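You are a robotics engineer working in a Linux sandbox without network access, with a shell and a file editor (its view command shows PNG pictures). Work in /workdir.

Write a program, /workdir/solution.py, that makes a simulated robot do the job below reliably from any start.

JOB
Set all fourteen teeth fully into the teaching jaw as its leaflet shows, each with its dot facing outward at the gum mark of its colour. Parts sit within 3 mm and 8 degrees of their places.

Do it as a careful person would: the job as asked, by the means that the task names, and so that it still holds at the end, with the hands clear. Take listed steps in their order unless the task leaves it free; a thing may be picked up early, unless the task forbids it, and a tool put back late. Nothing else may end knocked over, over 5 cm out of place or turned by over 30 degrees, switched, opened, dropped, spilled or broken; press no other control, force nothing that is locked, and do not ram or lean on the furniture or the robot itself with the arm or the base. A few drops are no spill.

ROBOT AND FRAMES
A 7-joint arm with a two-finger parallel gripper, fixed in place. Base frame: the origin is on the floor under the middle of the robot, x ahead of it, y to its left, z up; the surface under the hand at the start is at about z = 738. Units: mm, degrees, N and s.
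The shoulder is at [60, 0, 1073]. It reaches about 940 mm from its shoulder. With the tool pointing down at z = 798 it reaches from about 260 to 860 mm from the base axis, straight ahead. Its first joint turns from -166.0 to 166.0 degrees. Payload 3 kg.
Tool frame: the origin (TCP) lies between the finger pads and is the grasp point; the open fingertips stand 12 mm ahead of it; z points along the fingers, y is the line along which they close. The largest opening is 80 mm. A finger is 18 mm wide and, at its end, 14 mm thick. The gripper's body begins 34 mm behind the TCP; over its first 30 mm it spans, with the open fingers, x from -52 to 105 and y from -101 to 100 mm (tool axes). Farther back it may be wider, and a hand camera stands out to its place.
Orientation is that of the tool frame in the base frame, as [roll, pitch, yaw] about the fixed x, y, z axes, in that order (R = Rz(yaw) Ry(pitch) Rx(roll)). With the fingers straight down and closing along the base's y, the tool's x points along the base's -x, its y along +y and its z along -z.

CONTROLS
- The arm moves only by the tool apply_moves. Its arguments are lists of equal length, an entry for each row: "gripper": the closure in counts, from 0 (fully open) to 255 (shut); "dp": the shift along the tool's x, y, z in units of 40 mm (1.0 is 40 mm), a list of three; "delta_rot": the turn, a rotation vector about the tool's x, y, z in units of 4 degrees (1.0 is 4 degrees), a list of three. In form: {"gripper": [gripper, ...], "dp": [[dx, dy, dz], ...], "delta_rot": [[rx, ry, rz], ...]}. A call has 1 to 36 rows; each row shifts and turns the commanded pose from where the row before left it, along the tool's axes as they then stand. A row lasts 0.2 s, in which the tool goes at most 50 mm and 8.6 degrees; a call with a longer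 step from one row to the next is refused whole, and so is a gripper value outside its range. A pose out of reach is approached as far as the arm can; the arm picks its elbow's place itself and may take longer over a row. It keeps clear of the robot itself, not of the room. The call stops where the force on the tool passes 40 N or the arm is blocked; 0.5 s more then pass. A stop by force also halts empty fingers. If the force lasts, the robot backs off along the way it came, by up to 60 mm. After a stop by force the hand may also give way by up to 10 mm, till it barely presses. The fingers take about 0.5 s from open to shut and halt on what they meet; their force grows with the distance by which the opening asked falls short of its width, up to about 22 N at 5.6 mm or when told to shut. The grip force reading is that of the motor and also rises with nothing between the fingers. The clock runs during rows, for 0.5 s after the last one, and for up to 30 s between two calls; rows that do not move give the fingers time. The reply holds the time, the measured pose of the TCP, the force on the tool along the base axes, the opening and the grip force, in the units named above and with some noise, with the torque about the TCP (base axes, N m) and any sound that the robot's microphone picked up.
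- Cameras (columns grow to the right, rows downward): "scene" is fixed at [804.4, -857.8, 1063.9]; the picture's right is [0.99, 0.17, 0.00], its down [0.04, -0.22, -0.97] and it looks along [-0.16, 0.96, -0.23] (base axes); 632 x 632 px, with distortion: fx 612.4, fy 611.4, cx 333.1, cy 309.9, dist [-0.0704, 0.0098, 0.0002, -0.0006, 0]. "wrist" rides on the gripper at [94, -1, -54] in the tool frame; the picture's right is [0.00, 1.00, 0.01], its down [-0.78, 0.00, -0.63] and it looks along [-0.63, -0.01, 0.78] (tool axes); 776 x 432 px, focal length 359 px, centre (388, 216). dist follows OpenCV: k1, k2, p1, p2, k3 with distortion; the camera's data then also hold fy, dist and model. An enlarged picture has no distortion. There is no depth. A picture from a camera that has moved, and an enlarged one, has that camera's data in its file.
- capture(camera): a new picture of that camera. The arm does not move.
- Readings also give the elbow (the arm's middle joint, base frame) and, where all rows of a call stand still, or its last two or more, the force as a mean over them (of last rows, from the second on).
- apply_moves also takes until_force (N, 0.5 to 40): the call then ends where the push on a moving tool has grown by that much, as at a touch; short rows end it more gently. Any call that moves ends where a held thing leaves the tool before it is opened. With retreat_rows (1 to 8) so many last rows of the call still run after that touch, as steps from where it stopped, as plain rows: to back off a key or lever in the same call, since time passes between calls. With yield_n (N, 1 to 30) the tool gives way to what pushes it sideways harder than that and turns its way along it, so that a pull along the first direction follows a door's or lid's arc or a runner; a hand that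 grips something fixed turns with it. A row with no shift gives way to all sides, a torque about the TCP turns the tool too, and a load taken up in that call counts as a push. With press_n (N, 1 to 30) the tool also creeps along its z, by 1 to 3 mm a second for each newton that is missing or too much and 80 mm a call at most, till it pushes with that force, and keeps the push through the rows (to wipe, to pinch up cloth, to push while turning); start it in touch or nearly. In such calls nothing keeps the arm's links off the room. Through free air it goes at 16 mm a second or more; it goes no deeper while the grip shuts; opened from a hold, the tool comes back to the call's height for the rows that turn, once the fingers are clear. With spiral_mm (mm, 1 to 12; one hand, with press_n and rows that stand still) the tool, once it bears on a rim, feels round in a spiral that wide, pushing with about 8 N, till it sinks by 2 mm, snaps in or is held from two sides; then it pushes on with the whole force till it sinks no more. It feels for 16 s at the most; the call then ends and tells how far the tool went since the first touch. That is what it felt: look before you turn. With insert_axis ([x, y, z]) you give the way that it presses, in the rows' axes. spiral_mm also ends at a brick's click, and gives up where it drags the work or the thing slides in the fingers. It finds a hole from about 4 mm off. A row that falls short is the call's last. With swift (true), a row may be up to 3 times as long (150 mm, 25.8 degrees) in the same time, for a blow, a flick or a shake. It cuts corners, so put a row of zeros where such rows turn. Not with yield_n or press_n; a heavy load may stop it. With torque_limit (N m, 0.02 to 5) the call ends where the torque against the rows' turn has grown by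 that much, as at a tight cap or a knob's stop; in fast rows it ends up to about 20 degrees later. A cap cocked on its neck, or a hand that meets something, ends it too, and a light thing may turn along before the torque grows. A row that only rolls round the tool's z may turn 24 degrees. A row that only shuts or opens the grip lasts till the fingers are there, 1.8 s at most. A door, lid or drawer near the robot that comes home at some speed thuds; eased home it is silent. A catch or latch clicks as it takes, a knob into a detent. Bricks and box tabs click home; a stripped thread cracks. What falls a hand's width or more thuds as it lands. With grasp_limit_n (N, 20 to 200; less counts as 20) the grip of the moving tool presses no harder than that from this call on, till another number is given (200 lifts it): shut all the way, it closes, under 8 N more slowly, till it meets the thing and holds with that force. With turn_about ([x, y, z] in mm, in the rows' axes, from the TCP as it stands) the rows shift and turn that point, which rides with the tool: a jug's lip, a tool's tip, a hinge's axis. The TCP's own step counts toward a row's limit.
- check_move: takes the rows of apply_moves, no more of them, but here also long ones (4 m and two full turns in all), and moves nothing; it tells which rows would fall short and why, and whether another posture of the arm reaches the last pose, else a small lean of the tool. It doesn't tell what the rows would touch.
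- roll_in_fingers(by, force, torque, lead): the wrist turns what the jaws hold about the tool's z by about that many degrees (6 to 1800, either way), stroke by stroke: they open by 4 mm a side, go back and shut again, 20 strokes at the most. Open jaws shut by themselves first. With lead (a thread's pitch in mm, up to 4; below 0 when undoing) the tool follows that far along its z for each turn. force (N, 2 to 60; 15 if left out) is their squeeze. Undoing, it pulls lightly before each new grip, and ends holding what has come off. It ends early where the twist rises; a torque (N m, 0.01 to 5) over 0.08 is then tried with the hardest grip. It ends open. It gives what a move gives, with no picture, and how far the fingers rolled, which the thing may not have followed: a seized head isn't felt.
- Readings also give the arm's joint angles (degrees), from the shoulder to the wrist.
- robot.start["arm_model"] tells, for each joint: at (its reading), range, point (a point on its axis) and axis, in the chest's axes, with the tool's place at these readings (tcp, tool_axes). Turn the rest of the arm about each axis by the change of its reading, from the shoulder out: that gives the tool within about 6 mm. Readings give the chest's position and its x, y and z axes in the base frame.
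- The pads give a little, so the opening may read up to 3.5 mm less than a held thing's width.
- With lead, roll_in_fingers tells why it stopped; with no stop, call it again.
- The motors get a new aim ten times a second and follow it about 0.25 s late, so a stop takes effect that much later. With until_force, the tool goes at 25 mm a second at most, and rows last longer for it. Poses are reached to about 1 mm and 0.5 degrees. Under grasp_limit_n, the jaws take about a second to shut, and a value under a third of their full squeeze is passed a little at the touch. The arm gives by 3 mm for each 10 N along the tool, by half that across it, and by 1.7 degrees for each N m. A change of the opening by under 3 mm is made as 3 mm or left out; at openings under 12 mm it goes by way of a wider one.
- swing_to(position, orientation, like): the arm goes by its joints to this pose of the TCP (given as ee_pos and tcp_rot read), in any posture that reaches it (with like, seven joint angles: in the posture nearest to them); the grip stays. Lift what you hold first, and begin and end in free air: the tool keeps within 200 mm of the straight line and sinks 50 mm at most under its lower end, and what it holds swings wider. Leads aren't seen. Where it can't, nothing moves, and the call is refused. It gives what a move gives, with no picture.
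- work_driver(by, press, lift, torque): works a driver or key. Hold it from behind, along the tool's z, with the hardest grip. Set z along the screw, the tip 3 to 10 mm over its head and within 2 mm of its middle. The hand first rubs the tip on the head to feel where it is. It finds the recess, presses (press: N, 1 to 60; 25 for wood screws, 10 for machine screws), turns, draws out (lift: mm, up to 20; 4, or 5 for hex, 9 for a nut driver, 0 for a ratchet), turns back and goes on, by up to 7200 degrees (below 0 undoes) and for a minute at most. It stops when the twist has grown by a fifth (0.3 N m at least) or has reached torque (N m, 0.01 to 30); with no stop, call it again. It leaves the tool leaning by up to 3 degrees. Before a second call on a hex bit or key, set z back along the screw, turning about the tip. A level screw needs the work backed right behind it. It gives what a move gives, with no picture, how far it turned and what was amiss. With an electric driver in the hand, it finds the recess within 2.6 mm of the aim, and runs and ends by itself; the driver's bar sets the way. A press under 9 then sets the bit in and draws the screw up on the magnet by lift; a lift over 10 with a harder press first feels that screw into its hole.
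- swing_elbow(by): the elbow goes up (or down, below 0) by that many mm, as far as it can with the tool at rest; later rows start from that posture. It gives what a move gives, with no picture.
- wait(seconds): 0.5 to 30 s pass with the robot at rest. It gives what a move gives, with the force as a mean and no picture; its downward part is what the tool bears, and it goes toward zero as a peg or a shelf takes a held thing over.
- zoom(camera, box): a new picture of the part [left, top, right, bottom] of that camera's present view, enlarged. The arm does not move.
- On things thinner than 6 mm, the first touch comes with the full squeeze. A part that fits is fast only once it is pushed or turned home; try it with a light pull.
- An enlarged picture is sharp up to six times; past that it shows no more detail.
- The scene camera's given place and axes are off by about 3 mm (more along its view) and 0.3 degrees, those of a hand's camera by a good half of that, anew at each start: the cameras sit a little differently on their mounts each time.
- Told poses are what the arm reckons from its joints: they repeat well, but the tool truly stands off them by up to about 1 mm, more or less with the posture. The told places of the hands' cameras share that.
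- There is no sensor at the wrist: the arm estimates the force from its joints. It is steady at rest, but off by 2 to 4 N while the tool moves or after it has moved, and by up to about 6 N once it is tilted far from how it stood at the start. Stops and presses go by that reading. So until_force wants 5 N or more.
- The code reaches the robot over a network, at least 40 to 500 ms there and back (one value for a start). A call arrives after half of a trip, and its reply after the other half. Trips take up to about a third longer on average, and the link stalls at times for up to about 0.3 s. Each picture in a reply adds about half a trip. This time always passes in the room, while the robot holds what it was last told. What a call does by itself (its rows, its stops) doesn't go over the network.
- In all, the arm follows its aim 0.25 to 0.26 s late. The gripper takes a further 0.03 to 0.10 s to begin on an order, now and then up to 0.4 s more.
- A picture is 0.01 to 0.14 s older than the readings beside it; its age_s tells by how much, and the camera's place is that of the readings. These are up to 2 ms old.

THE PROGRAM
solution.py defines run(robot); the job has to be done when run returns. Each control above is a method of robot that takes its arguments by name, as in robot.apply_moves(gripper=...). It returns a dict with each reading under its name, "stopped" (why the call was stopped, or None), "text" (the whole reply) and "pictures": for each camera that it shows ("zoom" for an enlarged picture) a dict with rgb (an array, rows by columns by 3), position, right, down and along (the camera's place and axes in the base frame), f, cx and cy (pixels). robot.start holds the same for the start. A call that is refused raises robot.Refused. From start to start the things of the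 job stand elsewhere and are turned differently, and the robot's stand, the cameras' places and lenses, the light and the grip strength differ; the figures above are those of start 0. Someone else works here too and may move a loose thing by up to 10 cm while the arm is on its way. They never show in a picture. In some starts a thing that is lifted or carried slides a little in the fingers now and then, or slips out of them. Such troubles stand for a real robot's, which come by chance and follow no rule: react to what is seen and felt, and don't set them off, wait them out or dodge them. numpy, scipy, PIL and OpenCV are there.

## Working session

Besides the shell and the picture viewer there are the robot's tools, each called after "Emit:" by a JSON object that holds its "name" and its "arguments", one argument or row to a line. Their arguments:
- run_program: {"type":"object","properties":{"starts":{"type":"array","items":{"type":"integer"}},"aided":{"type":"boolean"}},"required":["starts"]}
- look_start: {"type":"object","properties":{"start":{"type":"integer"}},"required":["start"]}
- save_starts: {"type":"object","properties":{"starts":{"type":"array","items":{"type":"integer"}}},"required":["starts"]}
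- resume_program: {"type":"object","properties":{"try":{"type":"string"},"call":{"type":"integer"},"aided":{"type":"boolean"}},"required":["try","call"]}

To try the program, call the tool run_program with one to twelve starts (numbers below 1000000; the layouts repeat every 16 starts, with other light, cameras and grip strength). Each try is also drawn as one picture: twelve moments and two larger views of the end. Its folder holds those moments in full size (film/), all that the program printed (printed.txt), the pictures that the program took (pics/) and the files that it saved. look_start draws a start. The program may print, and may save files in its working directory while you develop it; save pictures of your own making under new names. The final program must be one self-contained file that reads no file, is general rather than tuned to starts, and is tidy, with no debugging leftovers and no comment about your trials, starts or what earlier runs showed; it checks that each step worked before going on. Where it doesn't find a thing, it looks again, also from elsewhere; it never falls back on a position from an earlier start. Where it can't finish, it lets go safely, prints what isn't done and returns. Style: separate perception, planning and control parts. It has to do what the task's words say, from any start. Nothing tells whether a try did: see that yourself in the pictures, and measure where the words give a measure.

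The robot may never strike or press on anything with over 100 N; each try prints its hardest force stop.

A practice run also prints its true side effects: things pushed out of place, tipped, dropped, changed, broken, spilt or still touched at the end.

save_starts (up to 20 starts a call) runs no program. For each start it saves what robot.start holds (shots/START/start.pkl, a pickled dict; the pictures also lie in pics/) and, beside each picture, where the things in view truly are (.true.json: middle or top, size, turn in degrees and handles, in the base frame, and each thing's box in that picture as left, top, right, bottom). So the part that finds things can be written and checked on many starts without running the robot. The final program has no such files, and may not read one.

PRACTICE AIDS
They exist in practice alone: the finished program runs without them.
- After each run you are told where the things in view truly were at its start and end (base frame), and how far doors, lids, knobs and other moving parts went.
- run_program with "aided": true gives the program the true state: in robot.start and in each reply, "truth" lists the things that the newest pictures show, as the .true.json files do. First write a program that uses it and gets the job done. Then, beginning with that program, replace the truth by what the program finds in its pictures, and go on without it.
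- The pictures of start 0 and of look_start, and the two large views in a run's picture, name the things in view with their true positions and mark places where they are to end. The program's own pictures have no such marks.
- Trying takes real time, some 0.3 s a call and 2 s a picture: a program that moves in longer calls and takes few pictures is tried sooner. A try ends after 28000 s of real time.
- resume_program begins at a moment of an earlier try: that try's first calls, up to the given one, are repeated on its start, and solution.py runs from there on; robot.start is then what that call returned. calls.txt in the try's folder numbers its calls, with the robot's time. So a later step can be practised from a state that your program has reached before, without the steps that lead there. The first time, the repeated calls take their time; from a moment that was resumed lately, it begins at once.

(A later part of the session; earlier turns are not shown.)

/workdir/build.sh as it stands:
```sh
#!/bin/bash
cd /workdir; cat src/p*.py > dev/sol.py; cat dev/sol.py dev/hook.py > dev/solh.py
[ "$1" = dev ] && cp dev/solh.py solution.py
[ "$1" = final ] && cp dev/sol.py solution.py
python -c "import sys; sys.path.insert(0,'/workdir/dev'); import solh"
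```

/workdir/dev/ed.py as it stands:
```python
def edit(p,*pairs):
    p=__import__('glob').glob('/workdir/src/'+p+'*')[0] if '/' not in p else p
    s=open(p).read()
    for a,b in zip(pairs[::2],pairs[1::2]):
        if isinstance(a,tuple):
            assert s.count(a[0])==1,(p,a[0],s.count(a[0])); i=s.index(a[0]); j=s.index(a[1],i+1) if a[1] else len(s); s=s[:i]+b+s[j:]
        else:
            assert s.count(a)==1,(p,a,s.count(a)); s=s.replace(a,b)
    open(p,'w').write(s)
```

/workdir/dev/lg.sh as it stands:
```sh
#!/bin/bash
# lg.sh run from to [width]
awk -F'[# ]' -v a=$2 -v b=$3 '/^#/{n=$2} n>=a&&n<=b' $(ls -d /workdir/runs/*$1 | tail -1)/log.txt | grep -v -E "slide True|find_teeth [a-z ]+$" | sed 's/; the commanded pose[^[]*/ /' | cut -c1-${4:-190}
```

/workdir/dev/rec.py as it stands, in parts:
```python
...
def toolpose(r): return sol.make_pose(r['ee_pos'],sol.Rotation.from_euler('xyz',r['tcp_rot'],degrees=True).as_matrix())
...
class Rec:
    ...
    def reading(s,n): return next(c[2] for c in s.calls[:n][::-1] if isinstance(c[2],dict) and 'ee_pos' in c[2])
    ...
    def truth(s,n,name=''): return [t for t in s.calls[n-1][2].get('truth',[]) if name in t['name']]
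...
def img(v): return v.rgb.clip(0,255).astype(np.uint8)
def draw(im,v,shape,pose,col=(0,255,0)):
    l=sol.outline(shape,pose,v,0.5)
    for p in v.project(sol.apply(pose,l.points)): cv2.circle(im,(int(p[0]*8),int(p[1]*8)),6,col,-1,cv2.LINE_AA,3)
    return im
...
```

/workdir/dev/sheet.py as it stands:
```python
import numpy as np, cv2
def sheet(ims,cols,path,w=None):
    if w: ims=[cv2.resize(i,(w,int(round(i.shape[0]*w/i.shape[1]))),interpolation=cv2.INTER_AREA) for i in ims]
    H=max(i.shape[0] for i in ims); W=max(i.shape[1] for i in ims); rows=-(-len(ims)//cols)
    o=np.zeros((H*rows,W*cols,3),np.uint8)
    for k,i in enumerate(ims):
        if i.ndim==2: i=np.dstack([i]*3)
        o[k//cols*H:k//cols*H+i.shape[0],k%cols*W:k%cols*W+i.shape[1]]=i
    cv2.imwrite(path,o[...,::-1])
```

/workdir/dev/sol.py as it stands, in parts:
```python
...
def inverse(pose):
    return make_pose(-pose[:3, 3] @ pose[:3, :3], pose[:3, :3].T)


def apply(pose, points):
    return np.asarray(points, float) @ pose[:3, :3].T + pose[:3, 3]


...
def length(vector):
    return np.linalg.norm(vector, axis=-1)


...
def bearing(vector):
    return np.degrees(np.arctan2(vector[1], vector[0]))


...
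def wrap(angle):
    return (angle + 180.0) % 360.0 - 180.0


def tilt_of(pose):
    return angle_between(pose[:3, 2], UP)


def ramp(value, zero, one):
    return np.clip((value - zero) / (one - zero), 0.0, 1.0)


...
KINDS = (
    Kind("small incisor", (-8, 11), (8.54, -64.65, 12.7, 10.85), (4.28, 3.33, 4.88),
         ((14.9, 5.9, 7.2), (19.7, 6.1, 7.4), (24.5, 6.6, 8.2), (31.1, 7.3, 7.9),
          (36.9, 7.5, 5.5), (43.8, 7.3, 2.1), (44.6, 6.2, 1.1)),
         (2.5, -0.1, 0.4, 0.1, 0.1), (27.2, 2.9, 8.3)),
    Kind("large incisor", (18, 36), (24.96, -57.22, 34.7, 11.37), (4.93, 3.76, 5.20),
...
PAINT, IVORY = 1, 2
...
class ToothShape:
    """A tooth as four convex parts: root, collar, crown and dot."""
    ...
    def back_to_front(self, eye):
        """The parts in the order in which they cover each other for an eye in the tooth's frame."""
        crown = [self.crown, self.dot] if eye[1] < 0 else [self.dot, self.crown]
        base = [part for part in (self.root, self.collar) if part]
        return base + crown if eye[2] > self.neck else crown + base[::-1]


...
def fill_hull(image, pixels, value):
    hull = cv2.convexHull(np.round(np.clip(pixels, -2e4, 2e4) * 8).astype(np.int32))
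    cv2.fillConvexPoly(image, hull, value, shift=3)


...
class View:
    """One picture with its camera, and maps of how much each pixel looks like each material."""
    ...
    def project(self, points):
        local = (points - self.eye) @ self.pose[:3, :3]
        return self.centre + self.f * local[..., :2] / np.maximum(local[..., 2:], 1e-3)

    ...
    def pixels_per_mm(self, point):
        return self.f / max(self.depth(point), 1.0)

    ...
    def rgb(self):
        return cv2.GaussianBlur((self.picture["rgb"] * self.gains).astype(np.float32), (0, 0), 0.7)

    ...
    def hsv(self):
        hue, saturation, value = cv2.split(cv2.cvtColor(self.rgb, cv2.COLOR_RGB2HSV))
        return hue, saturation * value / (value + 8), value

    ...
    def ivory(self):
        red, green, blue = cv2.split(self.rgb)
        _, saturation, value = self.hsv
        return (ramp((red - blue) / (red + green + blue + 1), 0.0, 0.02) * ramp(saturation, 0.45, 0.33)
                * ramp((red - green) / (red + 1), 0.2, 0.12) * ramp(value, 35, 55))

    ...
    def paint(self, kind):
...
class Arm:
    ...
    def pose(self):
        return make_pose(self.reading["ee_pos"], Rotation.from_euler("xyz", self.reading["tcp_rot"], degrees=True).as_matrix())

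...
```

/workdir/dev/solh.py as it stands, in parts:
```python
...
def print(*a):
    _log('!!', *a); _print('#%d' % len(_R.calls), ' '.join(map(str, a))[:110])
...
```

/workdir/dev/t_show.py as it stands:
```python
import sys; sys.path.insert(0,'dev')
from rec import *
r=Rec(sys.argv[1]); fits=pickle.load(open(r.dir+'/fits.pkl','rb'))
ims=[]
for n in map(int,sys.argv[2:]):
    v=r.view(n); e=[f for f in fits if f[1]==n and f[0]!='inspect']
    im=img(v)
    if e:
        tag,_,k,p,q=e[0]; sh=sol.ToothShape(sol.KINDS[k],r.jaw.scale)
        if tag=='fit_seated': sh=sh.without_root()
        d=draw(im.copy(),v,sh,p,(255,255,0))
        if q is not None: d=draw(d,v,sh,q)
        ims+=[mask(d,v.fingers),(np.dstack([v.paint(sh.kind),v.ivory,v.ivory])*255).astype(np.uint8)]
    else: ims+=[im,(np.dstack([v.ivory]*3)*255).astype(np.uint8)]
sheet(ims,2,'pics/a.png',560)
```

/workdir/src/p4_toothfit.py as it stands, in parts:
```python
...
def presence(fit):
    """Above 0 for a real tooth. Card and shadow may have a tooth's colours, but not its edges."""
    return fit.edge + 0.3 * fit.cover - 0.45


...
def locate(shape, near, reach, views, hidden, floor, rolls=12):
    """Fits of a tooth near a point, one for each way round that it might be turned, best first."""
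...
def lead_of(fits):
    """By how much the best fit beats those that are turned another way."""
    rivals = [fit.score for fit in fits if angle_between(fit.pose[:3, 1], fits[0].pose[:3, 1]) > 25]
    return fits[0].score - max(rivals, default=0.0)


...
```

```bash
cd /workdir && cat dev/t_sim.py dev/mkworld.py; ls dev/world*; export OMP_NUM_THREADS=1; dev/lg.sh 011_start25 482 534 170 | grep locate; python dev/t_show.py 011_start25 486 489 535
```

```text
"""kinematic dry run: t_sim.py job S..  |  t_sim.py mc N S.."""
import sys,pickle,time,os; sys.path.insert(0,'dev')
import sol; from sol import *
np.set_printoptions(precision=0,suppress=True,linewidth=170)
START=pickle.load(open('shots/0/start.pkl','rb'))
def world(s):
    f=f'dev/world{s}.pkl'
    if not os.path.exists(f):
        import t_plan; tb,jaw,teeth=t_plan.world(s); pickle.dump((tb,jaw,[(KINDS.index(t.kind),t.pose) for t in teeth]),open(f,'wb'))
    np.set_printoptions(precision=0); tb,jaw,o=pickle.load(open(f,'rb')); return tb,jaw,[Tooth(ToothShape(KINDS[i],jaw.scale),p) for i,p in o]
class Fake:
    class Refused(Exception): pass
    def __init__(s): s.start=START; s.L=Linkage(START); s.q=np.array(START['joint angles']); s.gap=80; s.width=20; s.swings=0; s.qs=[]
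    def r(s):
        T=s.L.forward(s.q)[0]; s.qs.append(s.q)
        return {'ee_pos':T[:3,3],'tcp_rot':Rotation.from_matrix(T[:3,:3]).as_euler('xyz',degrees=True),'joint angles':s.q,'finger_gap':s.gap,'stopped':None}
    def apply_moves(s,gripper,dp,delta_rot,**k):
        T=s.L.forward(s.q)[0]
        for p,r in zip(dp,delta_rot): T=T@make_pose(np.array(p)*40,turn(np.array(r)*4)); s.q=s.L.solve(s.q,T)
        s.gap=s.width-1.2 if gripper[-1]==255 else 80*(1-gripper[-1]/255); return s.r()
    def check_move(s,**k): return {}
    def swing_to(s,like,**k):
        a=s.L.forward(s.q)[0]; m=s.L.forward((s.q+like)/2)[0]; DEV.append(length(apply(a,HAND_POINTS)-apply(m,HAND_POINTS)).max()); s.q=np.array(like); s.swings+=1; return s.r()
DEV=[0]
np.set_printoptions(precision=0)
class V:
    def __init__(s,arm): s.eye=(arm.pose@arm.camera.mount)[:3,3]
Arm.look=lambda s,*a:V(s); Scout.hidden_from=lambda *a:None; sol.still_there=lambda *a:True; sol.settle=lambda sh,p,*a:p; sol.fit_held=lambda sh,g,*a:g
Scout.jaw_in=lambda s,v:s.jaw; Scout.socket_fit=lambda s,t,v:Fit(t.pose,1,1,1); Scout.find_jaw_again=lambda s:None; Scout._update_teeth=lambda *a:None
_insp=Scout.inspect
def insp(s,t):
    sol.locate=lambda *a:[Fit(t.pose,1,1,1)]; v=_insp(s,t)
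    if len(v)<2: print('   few views',t.middle)
    return v
Scout.inspect=insp
LOG=[]; _plan=Fitter._plan
def plan(s,t,avoid):
    t0=time.time(); p=_plan(s,t,avoid); dt=time.time()-t0
    if p is None: LOG.append('%s %s t%d NONE %.0fs'%(t.kind.name,t.middle[:2],tilt_of(t.pose),dt)); return p
    g=p.grasp; s.arm.robot.width=g.width; c=apply(inverse(g.held),(0,0,3)); tool=p.goal@inverse(g.held); room=s.scout.room(t)
    if not p.side or dt>2: LOG.append('%s %s t%d h%d phi%d p%+d o+%d (%.0f) -> %s t%d p%+d (%.0f) %.0fs'%(t.kind.name,t.middle[:2],tilt_of(t.pose),c[2]/t.shape.scale,bearing(np.abs(g.held[1,:2])),np.degrees(np.arcsin(g.tool[2,0])),g.opening-g.width,room.hand_room(g.tool),p.side or p.goal[:2,3],tilt_of(p.goal),np.degrees(np.arcsin(tool[2,0])),room.hand_room(tool),dt))
    return p
Fitter._plan=plan
def setup(s):
    tb,jaw,teeth=world(s); R=Fake(); arm=Arm(R); sc=Scout(arm); sc.table,sc.jaw,sc.teeth=tb,jaw,teeth; LOG.clear(); return R,sc,Fitter(arm,sc)
def scatter(s,seed):
    rng=np.random.default_rng(seed+1000*s); R,sc,F=setup(s); i=rng.integers(14); t=sc.teeth[i]
    for j,o in enumerate(sc.teeth[:i]): o.side=(1,-1)[j%2]; o.pose=sc.jaw.seat(o.kind,o.side)
    room=sc.room(t); P=Planner(room,t.shape); G=sc.table.grid.reshape(-1,3)
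    while 1:
        p=G[rng.integers(len(G))].copy(); p[2]=room.floor(p)
        if not(380<length(p[:2])<880) or sc.table.edge_distance(p)<10 or abs(sc.table.local(p)[0])>450: continue
        t.pose=P._resting(turn(UP*rng.uniform(0,360))@turn((0,85,0))@turn(UP*rng.choice([0,90,180,270,0,180,30])),p)
        if sc.table.stand_distance(t.points).min()>0 and cKDTree(room.points[:,:2]).query(t.points[:,:2])[0].min()>3: return R,sc,F,t
if __name__=='__main__':
  if sys.argv[1]=='job':
    for s in map(int,sys.argv[2:]):
        R,sc,F=setup(s); t0=time.time(); sol.MOST_SETBACKS=3
        for k in KINDS: F.fit_pair(k)
        print('start',s,sc.missing(),'swings',R.swings,'dev %.1f'%max(DEV),'q',np.min(R.qs,0),np.max(R.qs,0),'%.0fs'%(time.time()-t0)); [print('   ',l) for l in LOG]
  else:
    for s in map(int,sys.argv[3:]):
      res=[]
      for seed in range(int(sys.argv[2])):
        R,sc,F,t=scatter(s,seed); info='stand %.0f near %.0f floor %.0f'%(sc.table.stand_distance(t.points).min(),cKDTree(sc.room(t).points[:,:2]).query(t.points[:,:2])[0].min(),t.points[:,2].min()-sc.table.z)
        try:
            for n in range(6):
                if not F._advance(t): F._make_room(t)
                if t.side: break
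        except Setback as e: LOG.append(str(e))
        res.append(n+1 if t.side else 0)
        if not t.side or n>3: print(' seed',seed,info,*LOG[:3],sep='\n     ',flush=True)
      print('start',s,res,flush=True)
import sys; sys.path.insert(0,'dev')
from rec import *
from sol import *
class A: pass
for name in sys.argv[1:]:
    r=Rec(name); sc=Scout(A()); sc.jaw,sc.table,sc.surveys=r.jaw,r.table(),1; sc.shapes={k:ToothShape(k,r.jaw.scale) for k in KINDS}
    n=int(re.search(r'#(\d+) find_teeth',r.log)[1]); sc._update_teeth([r.view(p) for p in [p for p in r.pics if p<=n][-10:]])
    tr=[t for p in r.pics if p<=n for t in r.truth(p)]
    print(name,len(sc.teeth),np.array([min(length(t.middle-x['centre']) for x in tr if t.kind.name in x['name']) for t in sc.teeth]))
    pickle.dump((sc.table,sc.jaw,sorted([(KINDS.index(t.kind),t.pose) for t in sc.teeth],key=lambda x:x[0])),open('dev/world%d.pkl'%(int(name.split('start')[1])%16),'wb'))
dev/world0.pkl
dev/world10.pkl
dev/world11.pkl
dev/world13.pkl
dev/world15.pkl
dev/world2.pkl
dev/world3.pkl
dev/world4.pkl
dev/world6.pkl
dev/world7.pkl
#489 locate n2 s0.76 c0.39 p+0.03 lead 0.09 [462.6 350.1 753.0] t71 y137 ERR[-0.4 -1.9 -1.0] t85 y-176
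#510 locate n2 s0.72 c0.38 p+0.01 lead 0.09 [462.8 350.4 752.9] t69 y141 ERR[-0.2 -1.6 -1.1] t85 y-172
#531 locate n2 s0.73 c0.38 p+0.02 lead 0.08 [462.2 350.3 753.0] t70 y138 ERR[-0.8 -1.7 -1.0] t85 y-175
```

View /workdir/pics/a.png

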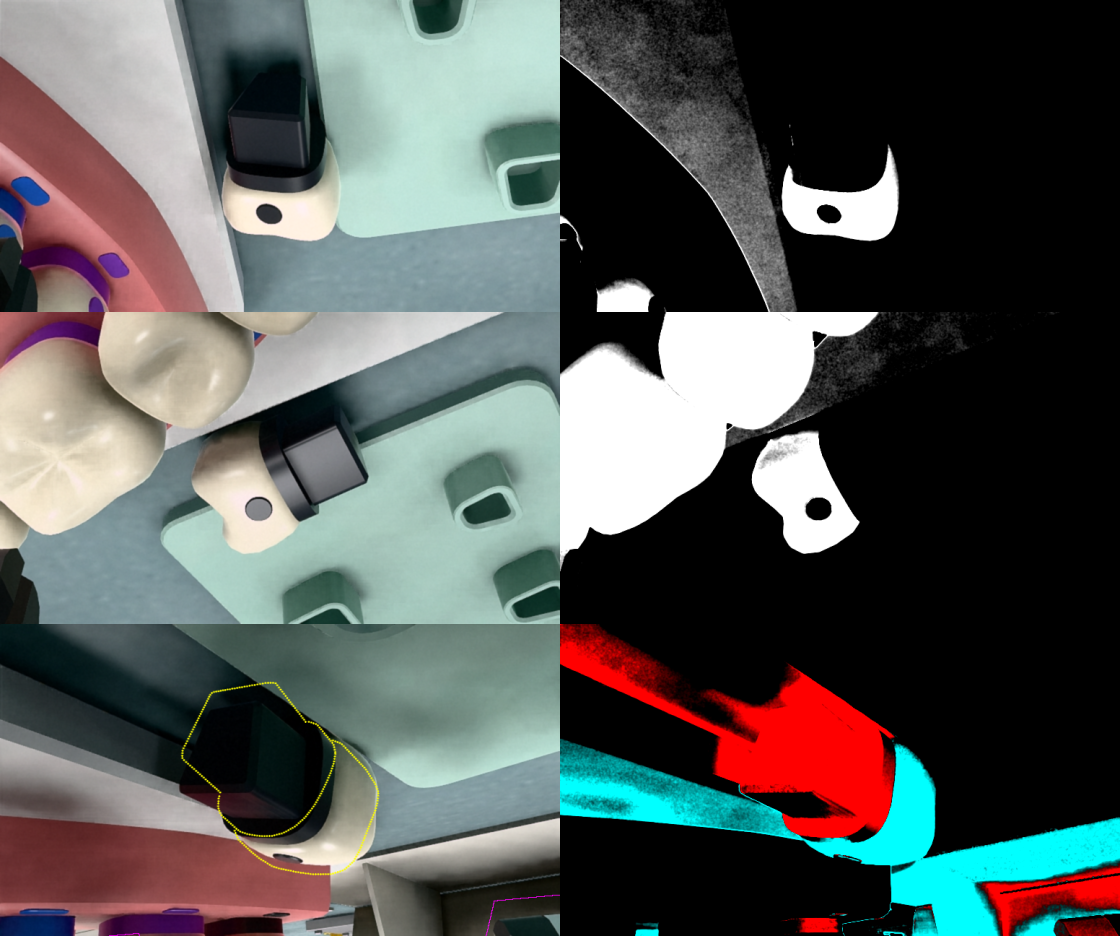

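```bash
cd /workdir && export OMP_NUM_THREADS=1; cat > dev/mkinsp.py <<'E'
import sys; sys.path.insert(0,'dev')
from rec import *
from sol import *
import os
for d in sorted(glob.glob('runs/0[1-9][0-9]*')):
    name=d[5:]; out=[]
    if os.path.exists(f'dev/insp_{name}.pkl') or not os.path.exists(d+'/fits.pkl'): continue
    r=Rec(name); fits=pickle.load(open(r.dir+'/fits.pkl','rb'))
    for tag,n,k,p,q in fits:
        if tag!='inspect': continue
        sh=ToothShape(KINDS[k],r.jaw.scale)
        t=[t for t in r.truth(n,sh.kind.name) if length(apply(p,sh.middle)-t['centre'])<8]
        ns=[m for m in r.pics if m<=n][-q:]
        out.append(dict(run=name,n=n,k=k,scale=r.jaw.scale,z=r.jaw.table,pose=p,truth=t[0] if t else None,corr=r.corr,gains=r.gains,views=[(r.calls[m-1][2]['pictures']['zoom'],toolpose(r.reading(m))) for m in ns]))
    pickle.dump(out,open(f'dev/insp_{name}.pkl','wb'))
E
python dev/mkinsp.py; cat > dev/insp.py <<'E'
import sys; sys.path.insert(0,'dev')
from rec import *
from sol import *
def entries(pat='*'):
    for f in sorted(glob.glob(f'dev/insp_{pat}.pkl')): yield from pickle.load(open(f,'rb'))
def views(e): return [View(dict(p,rgb=cv2.imdecode(p['rgb'],1)),e['corr'],e['gains'],t,80) for p,t in e['views']]
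def labels(v,sh,p):
    l=np.zeros(v.size[::-1],np.uint8)
    for part in sh.back_to_front(apply(inverse(p),v.eye)): fill_hull(l,v.project(apply(p,part.points)),part.label)
    return l
def crop(im,v,sh,p,half=30):
    c=v.project(apply(p,sh.middle)); h=half*v.pixels_per_mm(apply(p,sh.middle))
    return cv2.resize(cv2.getRectSubPix(im,(int(2*h),int(2*h)),tuple(c)),(100,100),interpolation=cv2.INTER_AREA)
if __name__=='__main__':
    R={k:[] for k in range(7)}; ims=[]
    for e in entries():
        sh=ToothShape(KINDS[e['k']],e['scale'])
        for v in views(e):
            l=labels(v,sh,e['pose']); er=lambda m:cv2.erode(np.uint8(m),np.ones((5,5)))>0
            ring=(cv2.dilate(l,np.ones((61,61)))>0)&er(l==0)
            R[e['k']].append((v.paint(sh.kind)[er(l==PAINT)].mean(),v.paint(sh.kind)[ring].mean(),v.ivory[er(l==IVORY)].mean(),v.ivory[ring].mean()))
            if e['k']==6: ims.append((R[6][-1][0],crop(img(v),v,sh,e['pose'])))
    np.set_printoptions(precision=2)
    for k in R:
        a=np.nan_to_num(R[k],nan=.9); print(k,len(a),'paint',np.percentile(a[:,0],[2,10,50]),'false',np.percentile(a[:,1],[50,90,98]),'ivory',np.percentile(a[:,2],[2,10,50]),np.percentile(a[:,3],[50,90]))
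    ims.sort(key=lambda x:x[0]); sheet([i for _,i in ims[:48]],12,'pics/a.png',100)
E
python dev/insp.py
```

```text
/workdir/dev/insp.py:21: RuntimeWarning: Mean of empty slice.
  R[e['k']].append((v.paint(sh.kind)[er(l==PAINT)].mean(),v.paint(sh.kind)[ring].mean(),v.ivory[er(l==IVORY)].mean(),v.ivory[ring].mean()))
numpy/_core/_methods.py:144: RuntimeWarning: invalid value encountered in divide
  ret = ret.dtype.type(ret / rcount)
Traceback (most recent call last):
  File "/workdir/dev/insp.py", line 22, in <module>
    if e['k']==6: ims.append((R[6][-1][0],crop(img(v),v,sh,e['pose'])))
                                          ~~~~^^^^^^^^^^^^^^^^^^^^^^^
  File "/workdir/dev/insp.py", line 13, in crop
    return cv2.resize(cv2.getRectSubPix(im,(int(2*h),int(2*h)),tuple(c)),(100,100),interpolation=cv2.INTER_AREA)
                      ~~~~~~~~~~~~~~~~~^^^^^^^^^^^^^^^^^^^^^^^^^^^^^^^^^
cv2.error: OpenCV(4.12.0) /io/opencv/modules/core/src/alloc.cpp:73: error: (-4:Insufficient memory) Failed to allocate 6953534208 bytes in function 'OutOfMemoryError'
```

View /workdir/pics/a.png

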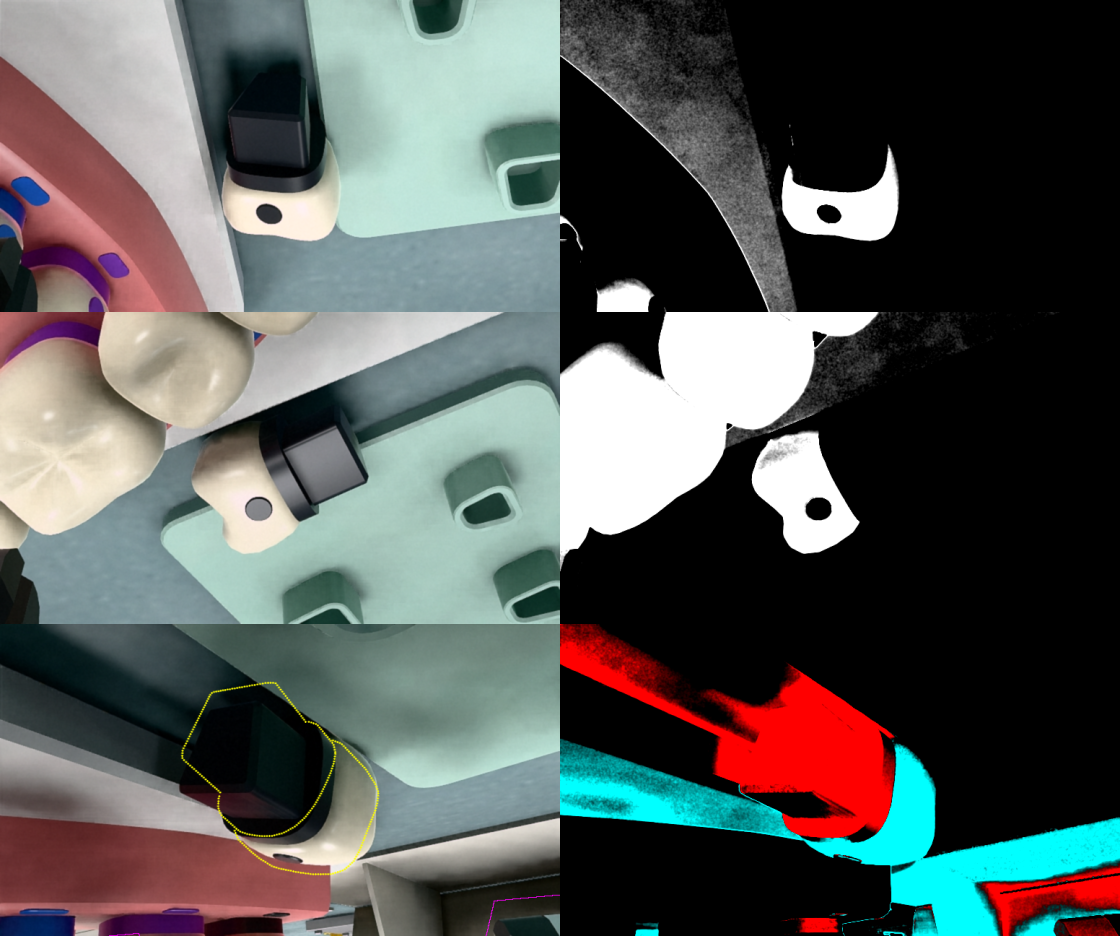

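```bash
cd /workdir && export OMP_NUM_THREADS=1; sed -i 's/^        for v in views(e):$/        for v in views(e):\n            if not v.shows(apply(e["pose"],sh.middle),10): continue/' dev/insp.py; python dev/insp.py 2>&1 | grep -v Warn
```

```text
  R[e['k']].append((v.paint(sh.kind)[er(l==PAINT)].mean(),v.paint(sh.kind)[ring].mean(),v.ivory[er(l==IVORY)].mean(),v.ivory[ring].mean()))
  ret = ret.dtype.type(ret / rcount)
0 89 paint [0.65 0.88 1.  ] false [0. 0. 0.] ivory [0.96 0.98 0.99] [0.   0.07]
1 529 paint [0.98 1.   1.  ] false [0. 0. 0.] ivory [0.98 1.   1.  ] [0.35 0.36]
2 1182 paint [0.49 1.   1.  ] false [0. 0. 0.] ivory [0.99 1.   1.  ] [0. 0.]
3 112 paint [0.88 0.97 1.  ] false [0. 0. 0.] ivory [0.95 0.97 0.99] [0.   0.05]
4 3244 paint [1. 1. 1.] false [0. 0. 0.] ivory [0.99 1.   1.  ] [0. 0.]
5 117 paint [0.76 0.88 0.99] false [0. 0. 0.] ivory [0.95 0.98 0.99] [0.   0.02]
6 4548 paint [0.9 0.9 1. ] false [0.   0.02 0.22] ivory [0.98 0.99 1.  ] [0.   0.05]
```

View /workdir/pics/a.png

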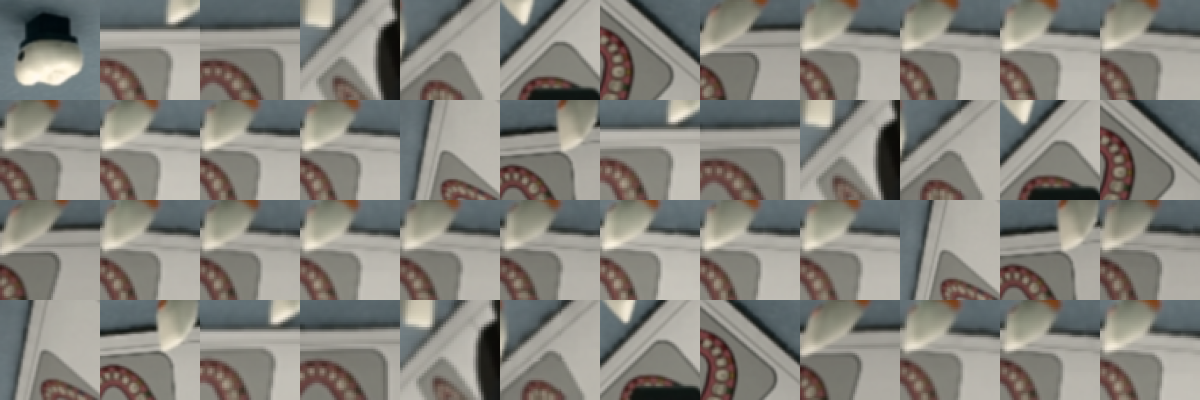

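```bash
cd /workdir && export OMP_NUM_THREADS=1; rm dev/insp_*.pkl; sed -i "s/^        ns=\[m for m/        if q<2 or not t: continue\n        ns=[m for m/" dev/mkinsp.py; python dev/mkinsp.py; python dev/insp.py 2>&1 | grep paint.*false
```

```text
0 82 paint [0.65 0.85 1.  ] false [0. 0. 0.] ivory [0.96 0.97 0.99] [0.   0.07]
1 82 paint [0.92 0.96 1.  ] false [0. 0. 0.] ivory [0.93 0.98 0.99] [0.   0.03]
2 60 paint [0.94 0.99 1.  ] false [0.   0.   0.01] ivory [0.97 0.98 0.99] [0.   0.04]
3 82 paint [0.85 0.96 1.  ] false [0.   0.   0.01] ivory [0.95 0.97 0.99] [0.  0.1]
4 64 paint [0.86 0.97 1.  ] false [0.   0.02 0.03] ivory [0.9  0.96 0.98] [0.   0.05]
5 86 paint [0.71 0.81 0.98] false [0. 0. 0.] ivory [0.88 0.97 0.99] [0.   0.04]
6 72 paint [0.5  0.71 0.99] false [0.04 0.12 0.22] ivory [0.74 0.98 0.99] [0.   0.09]
```

View /workdir/pics/a.png

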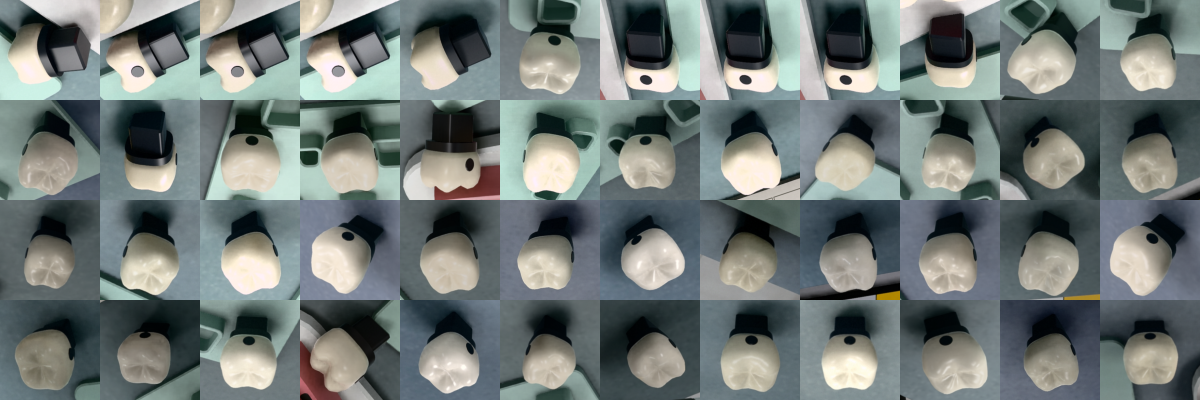

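```bash
cd /workdir && export OMP_NUM_THREADS=1; cat > dev/t_black.py <<'E'
from insp import *
ims=[]
for e in entries():
    if e['k']!=6 or e['truth']['tilt']<10: continue
    sh=ToothShape(KINDS[6],e['scale']); vs=views(e); H=[v.fingers for v in vs]
    f=locate(sh,np.array(e['truth']['centre']),15,vs,H,e['z'])[0]
    print(e['run'],e['n'],'%.2f %.2f'%(f.score,presence(f)),round(tilt_of(f.pose)),e['truth']['tilt'],round(wrap(bearing(f.pose[:3,0])-e['truth']['yaw'])))
    for v in vs:
        l=labels(v,sh,f.pose); m=(cv2.erode(np.uint8(l==PAINT),np.ones((7,7)))>0)&(v.paint(sh.kind)<.5)
        if m.sum()>200: print('    ',np.percentile(v.rgb[m],[20,50,80],axis=0).round().tolist(),'%.2f'%v.exposure)
        ims+=[crop(draw(img(v),v,sh,f.pose),v,sh,f.pose),crop((np.dstack([v.paint(sh.kind),v.ivory,v.ivory])*255).astype(np.uint8),v,sh,f.pose)]
sheet(ims,8,'pics/a.png',150)
E
sed -i 's/(100,100),inter/(150,150),inter/' dev/insp.py; python dev/t_black.py
```

```text
010_start10 910 1.50 0.30 46 48 -1
     [[35.0, 35.0, 33.0], [51.0, 51.0, 51.0], [73.0, 72.0, 74.0]] 0.98
011_start25 489 0.75 0.02 69 85 -171
     [[37.0, 42.0, 49.0], [40.0, 44.0, 51.0], [44.0, 51.0, 55.0]] 1.40
     [[79.0, 82.0, 85.0], [127.0, 129.0, 134.0], [133.0, 135.0, 140.0]] 1.40
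011_start25 510 0.72 0.00 68 85 -171
     [[38.0, 43.0, 50.0], [41.0, 46.0, 53.0], [46.0, 50.0, 56.0]] 1.40
     [[84.0, 88.0, 91.0], [142.0, 144.0, 150.0], [149.0, 151.0, 156.0]] 1.40
011_start25 531 0.71 -0.02 68 85 -169
     [[38.0, 43.0, 50.0], [41.0, 46.0, 53.0], [46.0, 51.0, 56.0]] 1.40
     [[80.0, 83.0, 86.0], [135.0, 137.0, 142.0], [141.0, 143.0, 148.0]] 1.40
011_start25 565 0.99 0.23 107 106 -2
     [[26.0, 11.0, 15.0], [29.0, 13.0, 17.0], [41.0, 47.0, 51.0]] 1.40
     [[75.0, 73.0, 74.0], [118.0, 119.0, 122.0], [138.0, 138.0, 141.0]] 1.40
011_start25 585 1.06 0.20 84 84 0
     [[30.0, 40.0, 46.0], [41.0, 52.0, 58.0], [102.0, 102.0, 107.0]] 1.20
     [[43.0, 48.0, 53.0], [52.0, 55.0, 60.0], [58.0, 62.0, 66.0]] 1.31
```

View /workdir/pics/a.png

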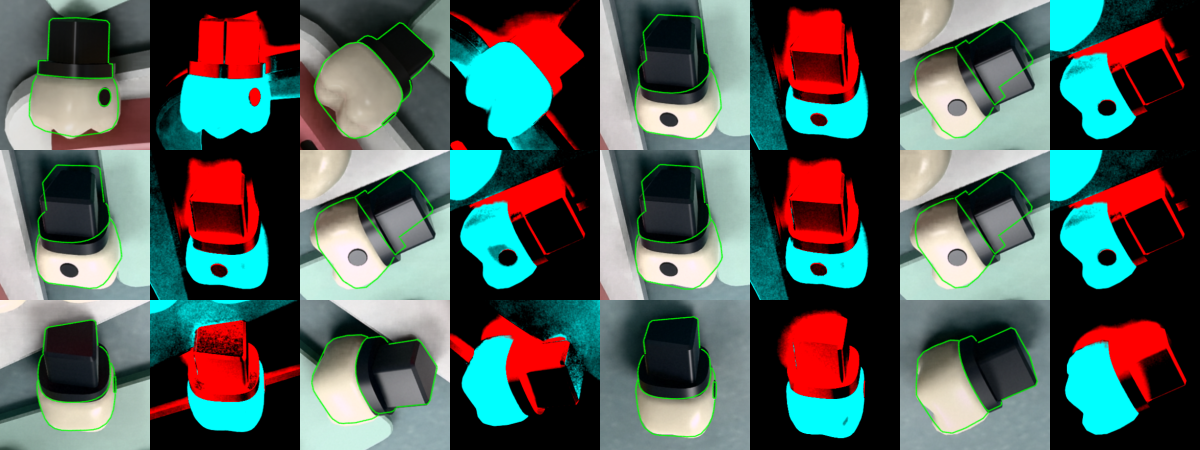

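```bash
cd /workdir && export OMP_NUM_THREADS=1; cat > dev/t_loc.py <<'E'
from insp import *
ks=eval(sys.argv[1]); R=[]
for e in entries(sys.argv[2] if len(sys.argv)>2 else '*'):
    if e['k'] not in ks: continue
    sh=ToothShape(KINDS[e['k']],e['scale']); vs=views(e); H=[v.fingers for v in vs]
    fs=locate(sh,np.array(e['truth']['centre']),15,vs,H,e['z']); f=fs[0]
    R.append((presence(f),lead_of(fs),tilt_of(f.pose)-e['truth']['tilt'],wrap(bearing(f.pose[:3,0])-e['truth']['yaw']),length(apply(f.pose,sh.middle)-e['truth']['centre'])))
    if e['truth']['tilt']>10 or R[-1][0]<.3 or abs(R[-1][3])>3: print(e['run'],e['n'],e['k'],len(vs),e['truth']['tilt'],'p%.2f lead%.2f t%.0f y%.0f d%.1f'%R[-1])
np.set_printoptions(precision=2); print(np.percentile(np.abs(R),[10,50,90],axis=0))
E
python dev/t_loc.py [6]; python - <<'E'
import sys; sys.path.insert(0,'dev')
from ed import edit
edit('p2',('    def paint(self, kind):',None),'''    @cached_property
    def black(self):
        """Black paint; where it mirrors the light it is a cool grey, which counts for less."""
        red, green, blue = cv2.split(self.rgb)
        saturation, value = self.hsv[1], self.hsv[2] / self.exposure
        dark = ramp(value, 42, 24) * ramp(saturation * value, 24, 16)
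        tint = np.maximum(np.abs(green - red), np.abs(blue - green - 4)) - green / 60
        sheen = 0.45 * ramp(value, 130, 100) * ramp(tint, 6, 3) * ramp(blue - red, -1, 2)
        return np.maximum(dark, sheen) * ramp(np.minimum(red, blue) - green, 5, 2)

    def paint(self, kind):
        if kind.hues is None:
            return self.black
        if kind.name not in self._paints:
            hue, saturation, value = self.hsv
            astray = np.abs(wrap(hue - sum(kind.hues) / 2)) - (kind.hues[1] - kind.hues[0]) / 2
            self._paints[kind.name] = ramp(astray, 5, 0) * ramp(saturation, 0.42, 0.6) * ramp(value / self.exposure, 16, 30)
        return self._paints[kind.name]


''')
E
./build.sh; python dev/t_loc.py [6]
```

```text
010_start10 834 6 2 0 p0.26 lead0.25 t0 y-0 d1.0
010_start10 910 6 2 48 p0.30 lead0.26 t-2 y-1 d1.0
011_start25 489 6 2 85 p0.02 lead0.08 t-16 y-171 d2.1
011_start25 510 6 2 85 p0.00 lead0.08 t-17 y-171 d2.1
011_start25 531 6 2 85 p-0.02 lead0.05 t-17 y-169 d2.0
011_start25 565 6 2 106 p0.23 lead0.22 t1 y-2 d0.6
011_start25 585 6 2 84 p0.20 lead0.04 t0 y-0 d1.1
[[0.21 0.14 0.   0.1  0.5 ]
 [0.39 0.29 0.   0.46 0.95]
 [0.45 0.33 1.29 1.82 1.92]]
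010_start10 834 6 2 0 p0.26 lead0.25 t0 y-0 d1.0
010_start10 910 6 2 48 p0.30 lead0.26 t-2 y-1 d1.0
011_start25 489 6 2 85 p0.01 lead0.20 t-0 y5 d1.4
011_start25 510 6 2 85 p0.00 lead0.19 t-1 y4 d1.7
011_start25 531 6 2 85 p0.00 lead0.19 t-0 y5 d1.7
011_start25 565 6 2 106 p0.29 lead0.26 t0 y-4 d0.5
011_start25 585 6 2 84 p0.25 lead0.09 t0 y0 d1.1
[[0.25 0.2  0.   0.06 0.49]
 [0.39 0.29 0.   0.46 0.97]
 [0.45 0.33 0.27 2.88 1.68]]
```

```bash
cd /workdir && grep -h find_teeth runs/011*/log.txt | python -c "
import sys,re,numpy as np
v=[]
for l in sys.stdin:
    for m in re.finditer(r'\[(.*?)\] t(\d+) s(\S+) c(\S+) p(\S+)',l): v.append((float(m[5]),float(m[4]),int(m[2]),' '.join(l.split()[2:4])[:9]))
v.sort(); print(len(v)); print([x for x in v if x[0]<.2])"; grep -h "locate\|still_there\|fit_held\|fit_seated" runs/011*/log.txt | python -c "
import sys,re,numpy as np,collections
d=collections.defaultdict(list)
for l in sys.stdin:
    m=re.search(r' p([+-]\S+)',l)
    if m: d[l.split()[1]].append(float(m[1]))
for k in d: print(k,len(d[k]),sorted(d[k])[:14])"
```

```text
240
[(-0.15, 0.88, 53, 'small mol'), (-0.14, 0.53, 82, 'small inc'), (-0.14, 0.6, 53, 'small mol'), (-0.14, 0.62, 30, 'small mol'), (-0.13, 0.45, 26, 'small mol'), (-0.13, 0.47, 51, 'small mol'), (-0.13, 0.5, 32, 'small mol'), (-0.13, 0.7, 69, 'small mol'), (-0.13, 0.85, 51, 'small mol'), (-0.12, 0.49, 35, 'small mol'), (-0.12, 0.5, 54, 'small mol'), (-0.12, 0.69, 54, 'small mol'), (-0.11, 0.69, 60, 'small mol'), (-0.11, 0.74, 57, 'small mol'), (-0.1, 0.53, 69, 'small mol'), (-0.1, 0.6, 66, 'small mol'), (-0.1, 0.66, 62, 'small inc'), (-0.09, 0.38, 25, 'small inc'), (-0.08, 0.46, 62, 'small inc'), (-0.08, 0.89, 54, 'small mol'), (-0.07, 0.71, 59, 'small mol'), (-0.06, 0.78, 54, 'small mol'), (-0.05, 0.8,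 62, 'small mol'), (-0.05, 0.82, 71, 'small mol'), (-0.04, 0.41, 53, 'small mol'), (-0.03, 0.85, 47, 'small mol'), (-0.01, 0.81, 49, 'small mol'), (0.01, 0.44, 70, 'small mol'), (0.02, 0.35, 21, 'small pre'), (0.05, 0.56, 63, 'small mol'), (0.06, 0.27, 83, 'small mol'), (0.07, 0.65, 23, 'small mol'), (0.09, 0.35, 84, 'small mol'), (0.1, 0.36, 84, 'small mol'), (0.11, 0.63, 0, 'large pre'), (0.11, 0.68, 0, 'canine [8'), (0.12, 0.71, 20, 'large mol'), (0.13, 0.69, 0, 'canine [8'), (0.13, 0.72, 68, 'small mol'), (0.14, 0.72, 0, 'large mol'), (0.14, 0.73, 0, 'large mol'), (0.16, 0.27, 105, 'small mol'), (0.16, 0.27, 105, 'small mol'), (0.16, 0.64, 0, 'small inc'), (0.17, 0.63, 0, 'large pre'), (0.18, 0.57, 0, 'small inc'), (0.19, 0.74, 0, 'large inc')]
locate 158 [-0.15, 0.01, 0.02, 0.03, 0.2, 0.22, 0.31, 0.33, 0.34, 0.34, 0.36, 0.36, 0.37, 0.38]
still_there 155 [-0.0, 0.19, 0.23, 0.27, 0.28, 0.29, 0.29, 0.3, 0.31, 0.31, 0.34, 0.35, 0.35, 0.36]
fit_held 160 [0.13, 0.16, 0.23, 0.24, 0.26, 0.27, 0.28, 0.29, 0.29, 0.3, 0.3, 0.3, 0.31, 0.31]
fit_seated 263 [-0.0, 0.01, 0.04, 0.05, 0.06, 0.07, 0.07, 0.09, 0.09, 0.11, 0.11, 0.12, 0.12, 0.12]
```

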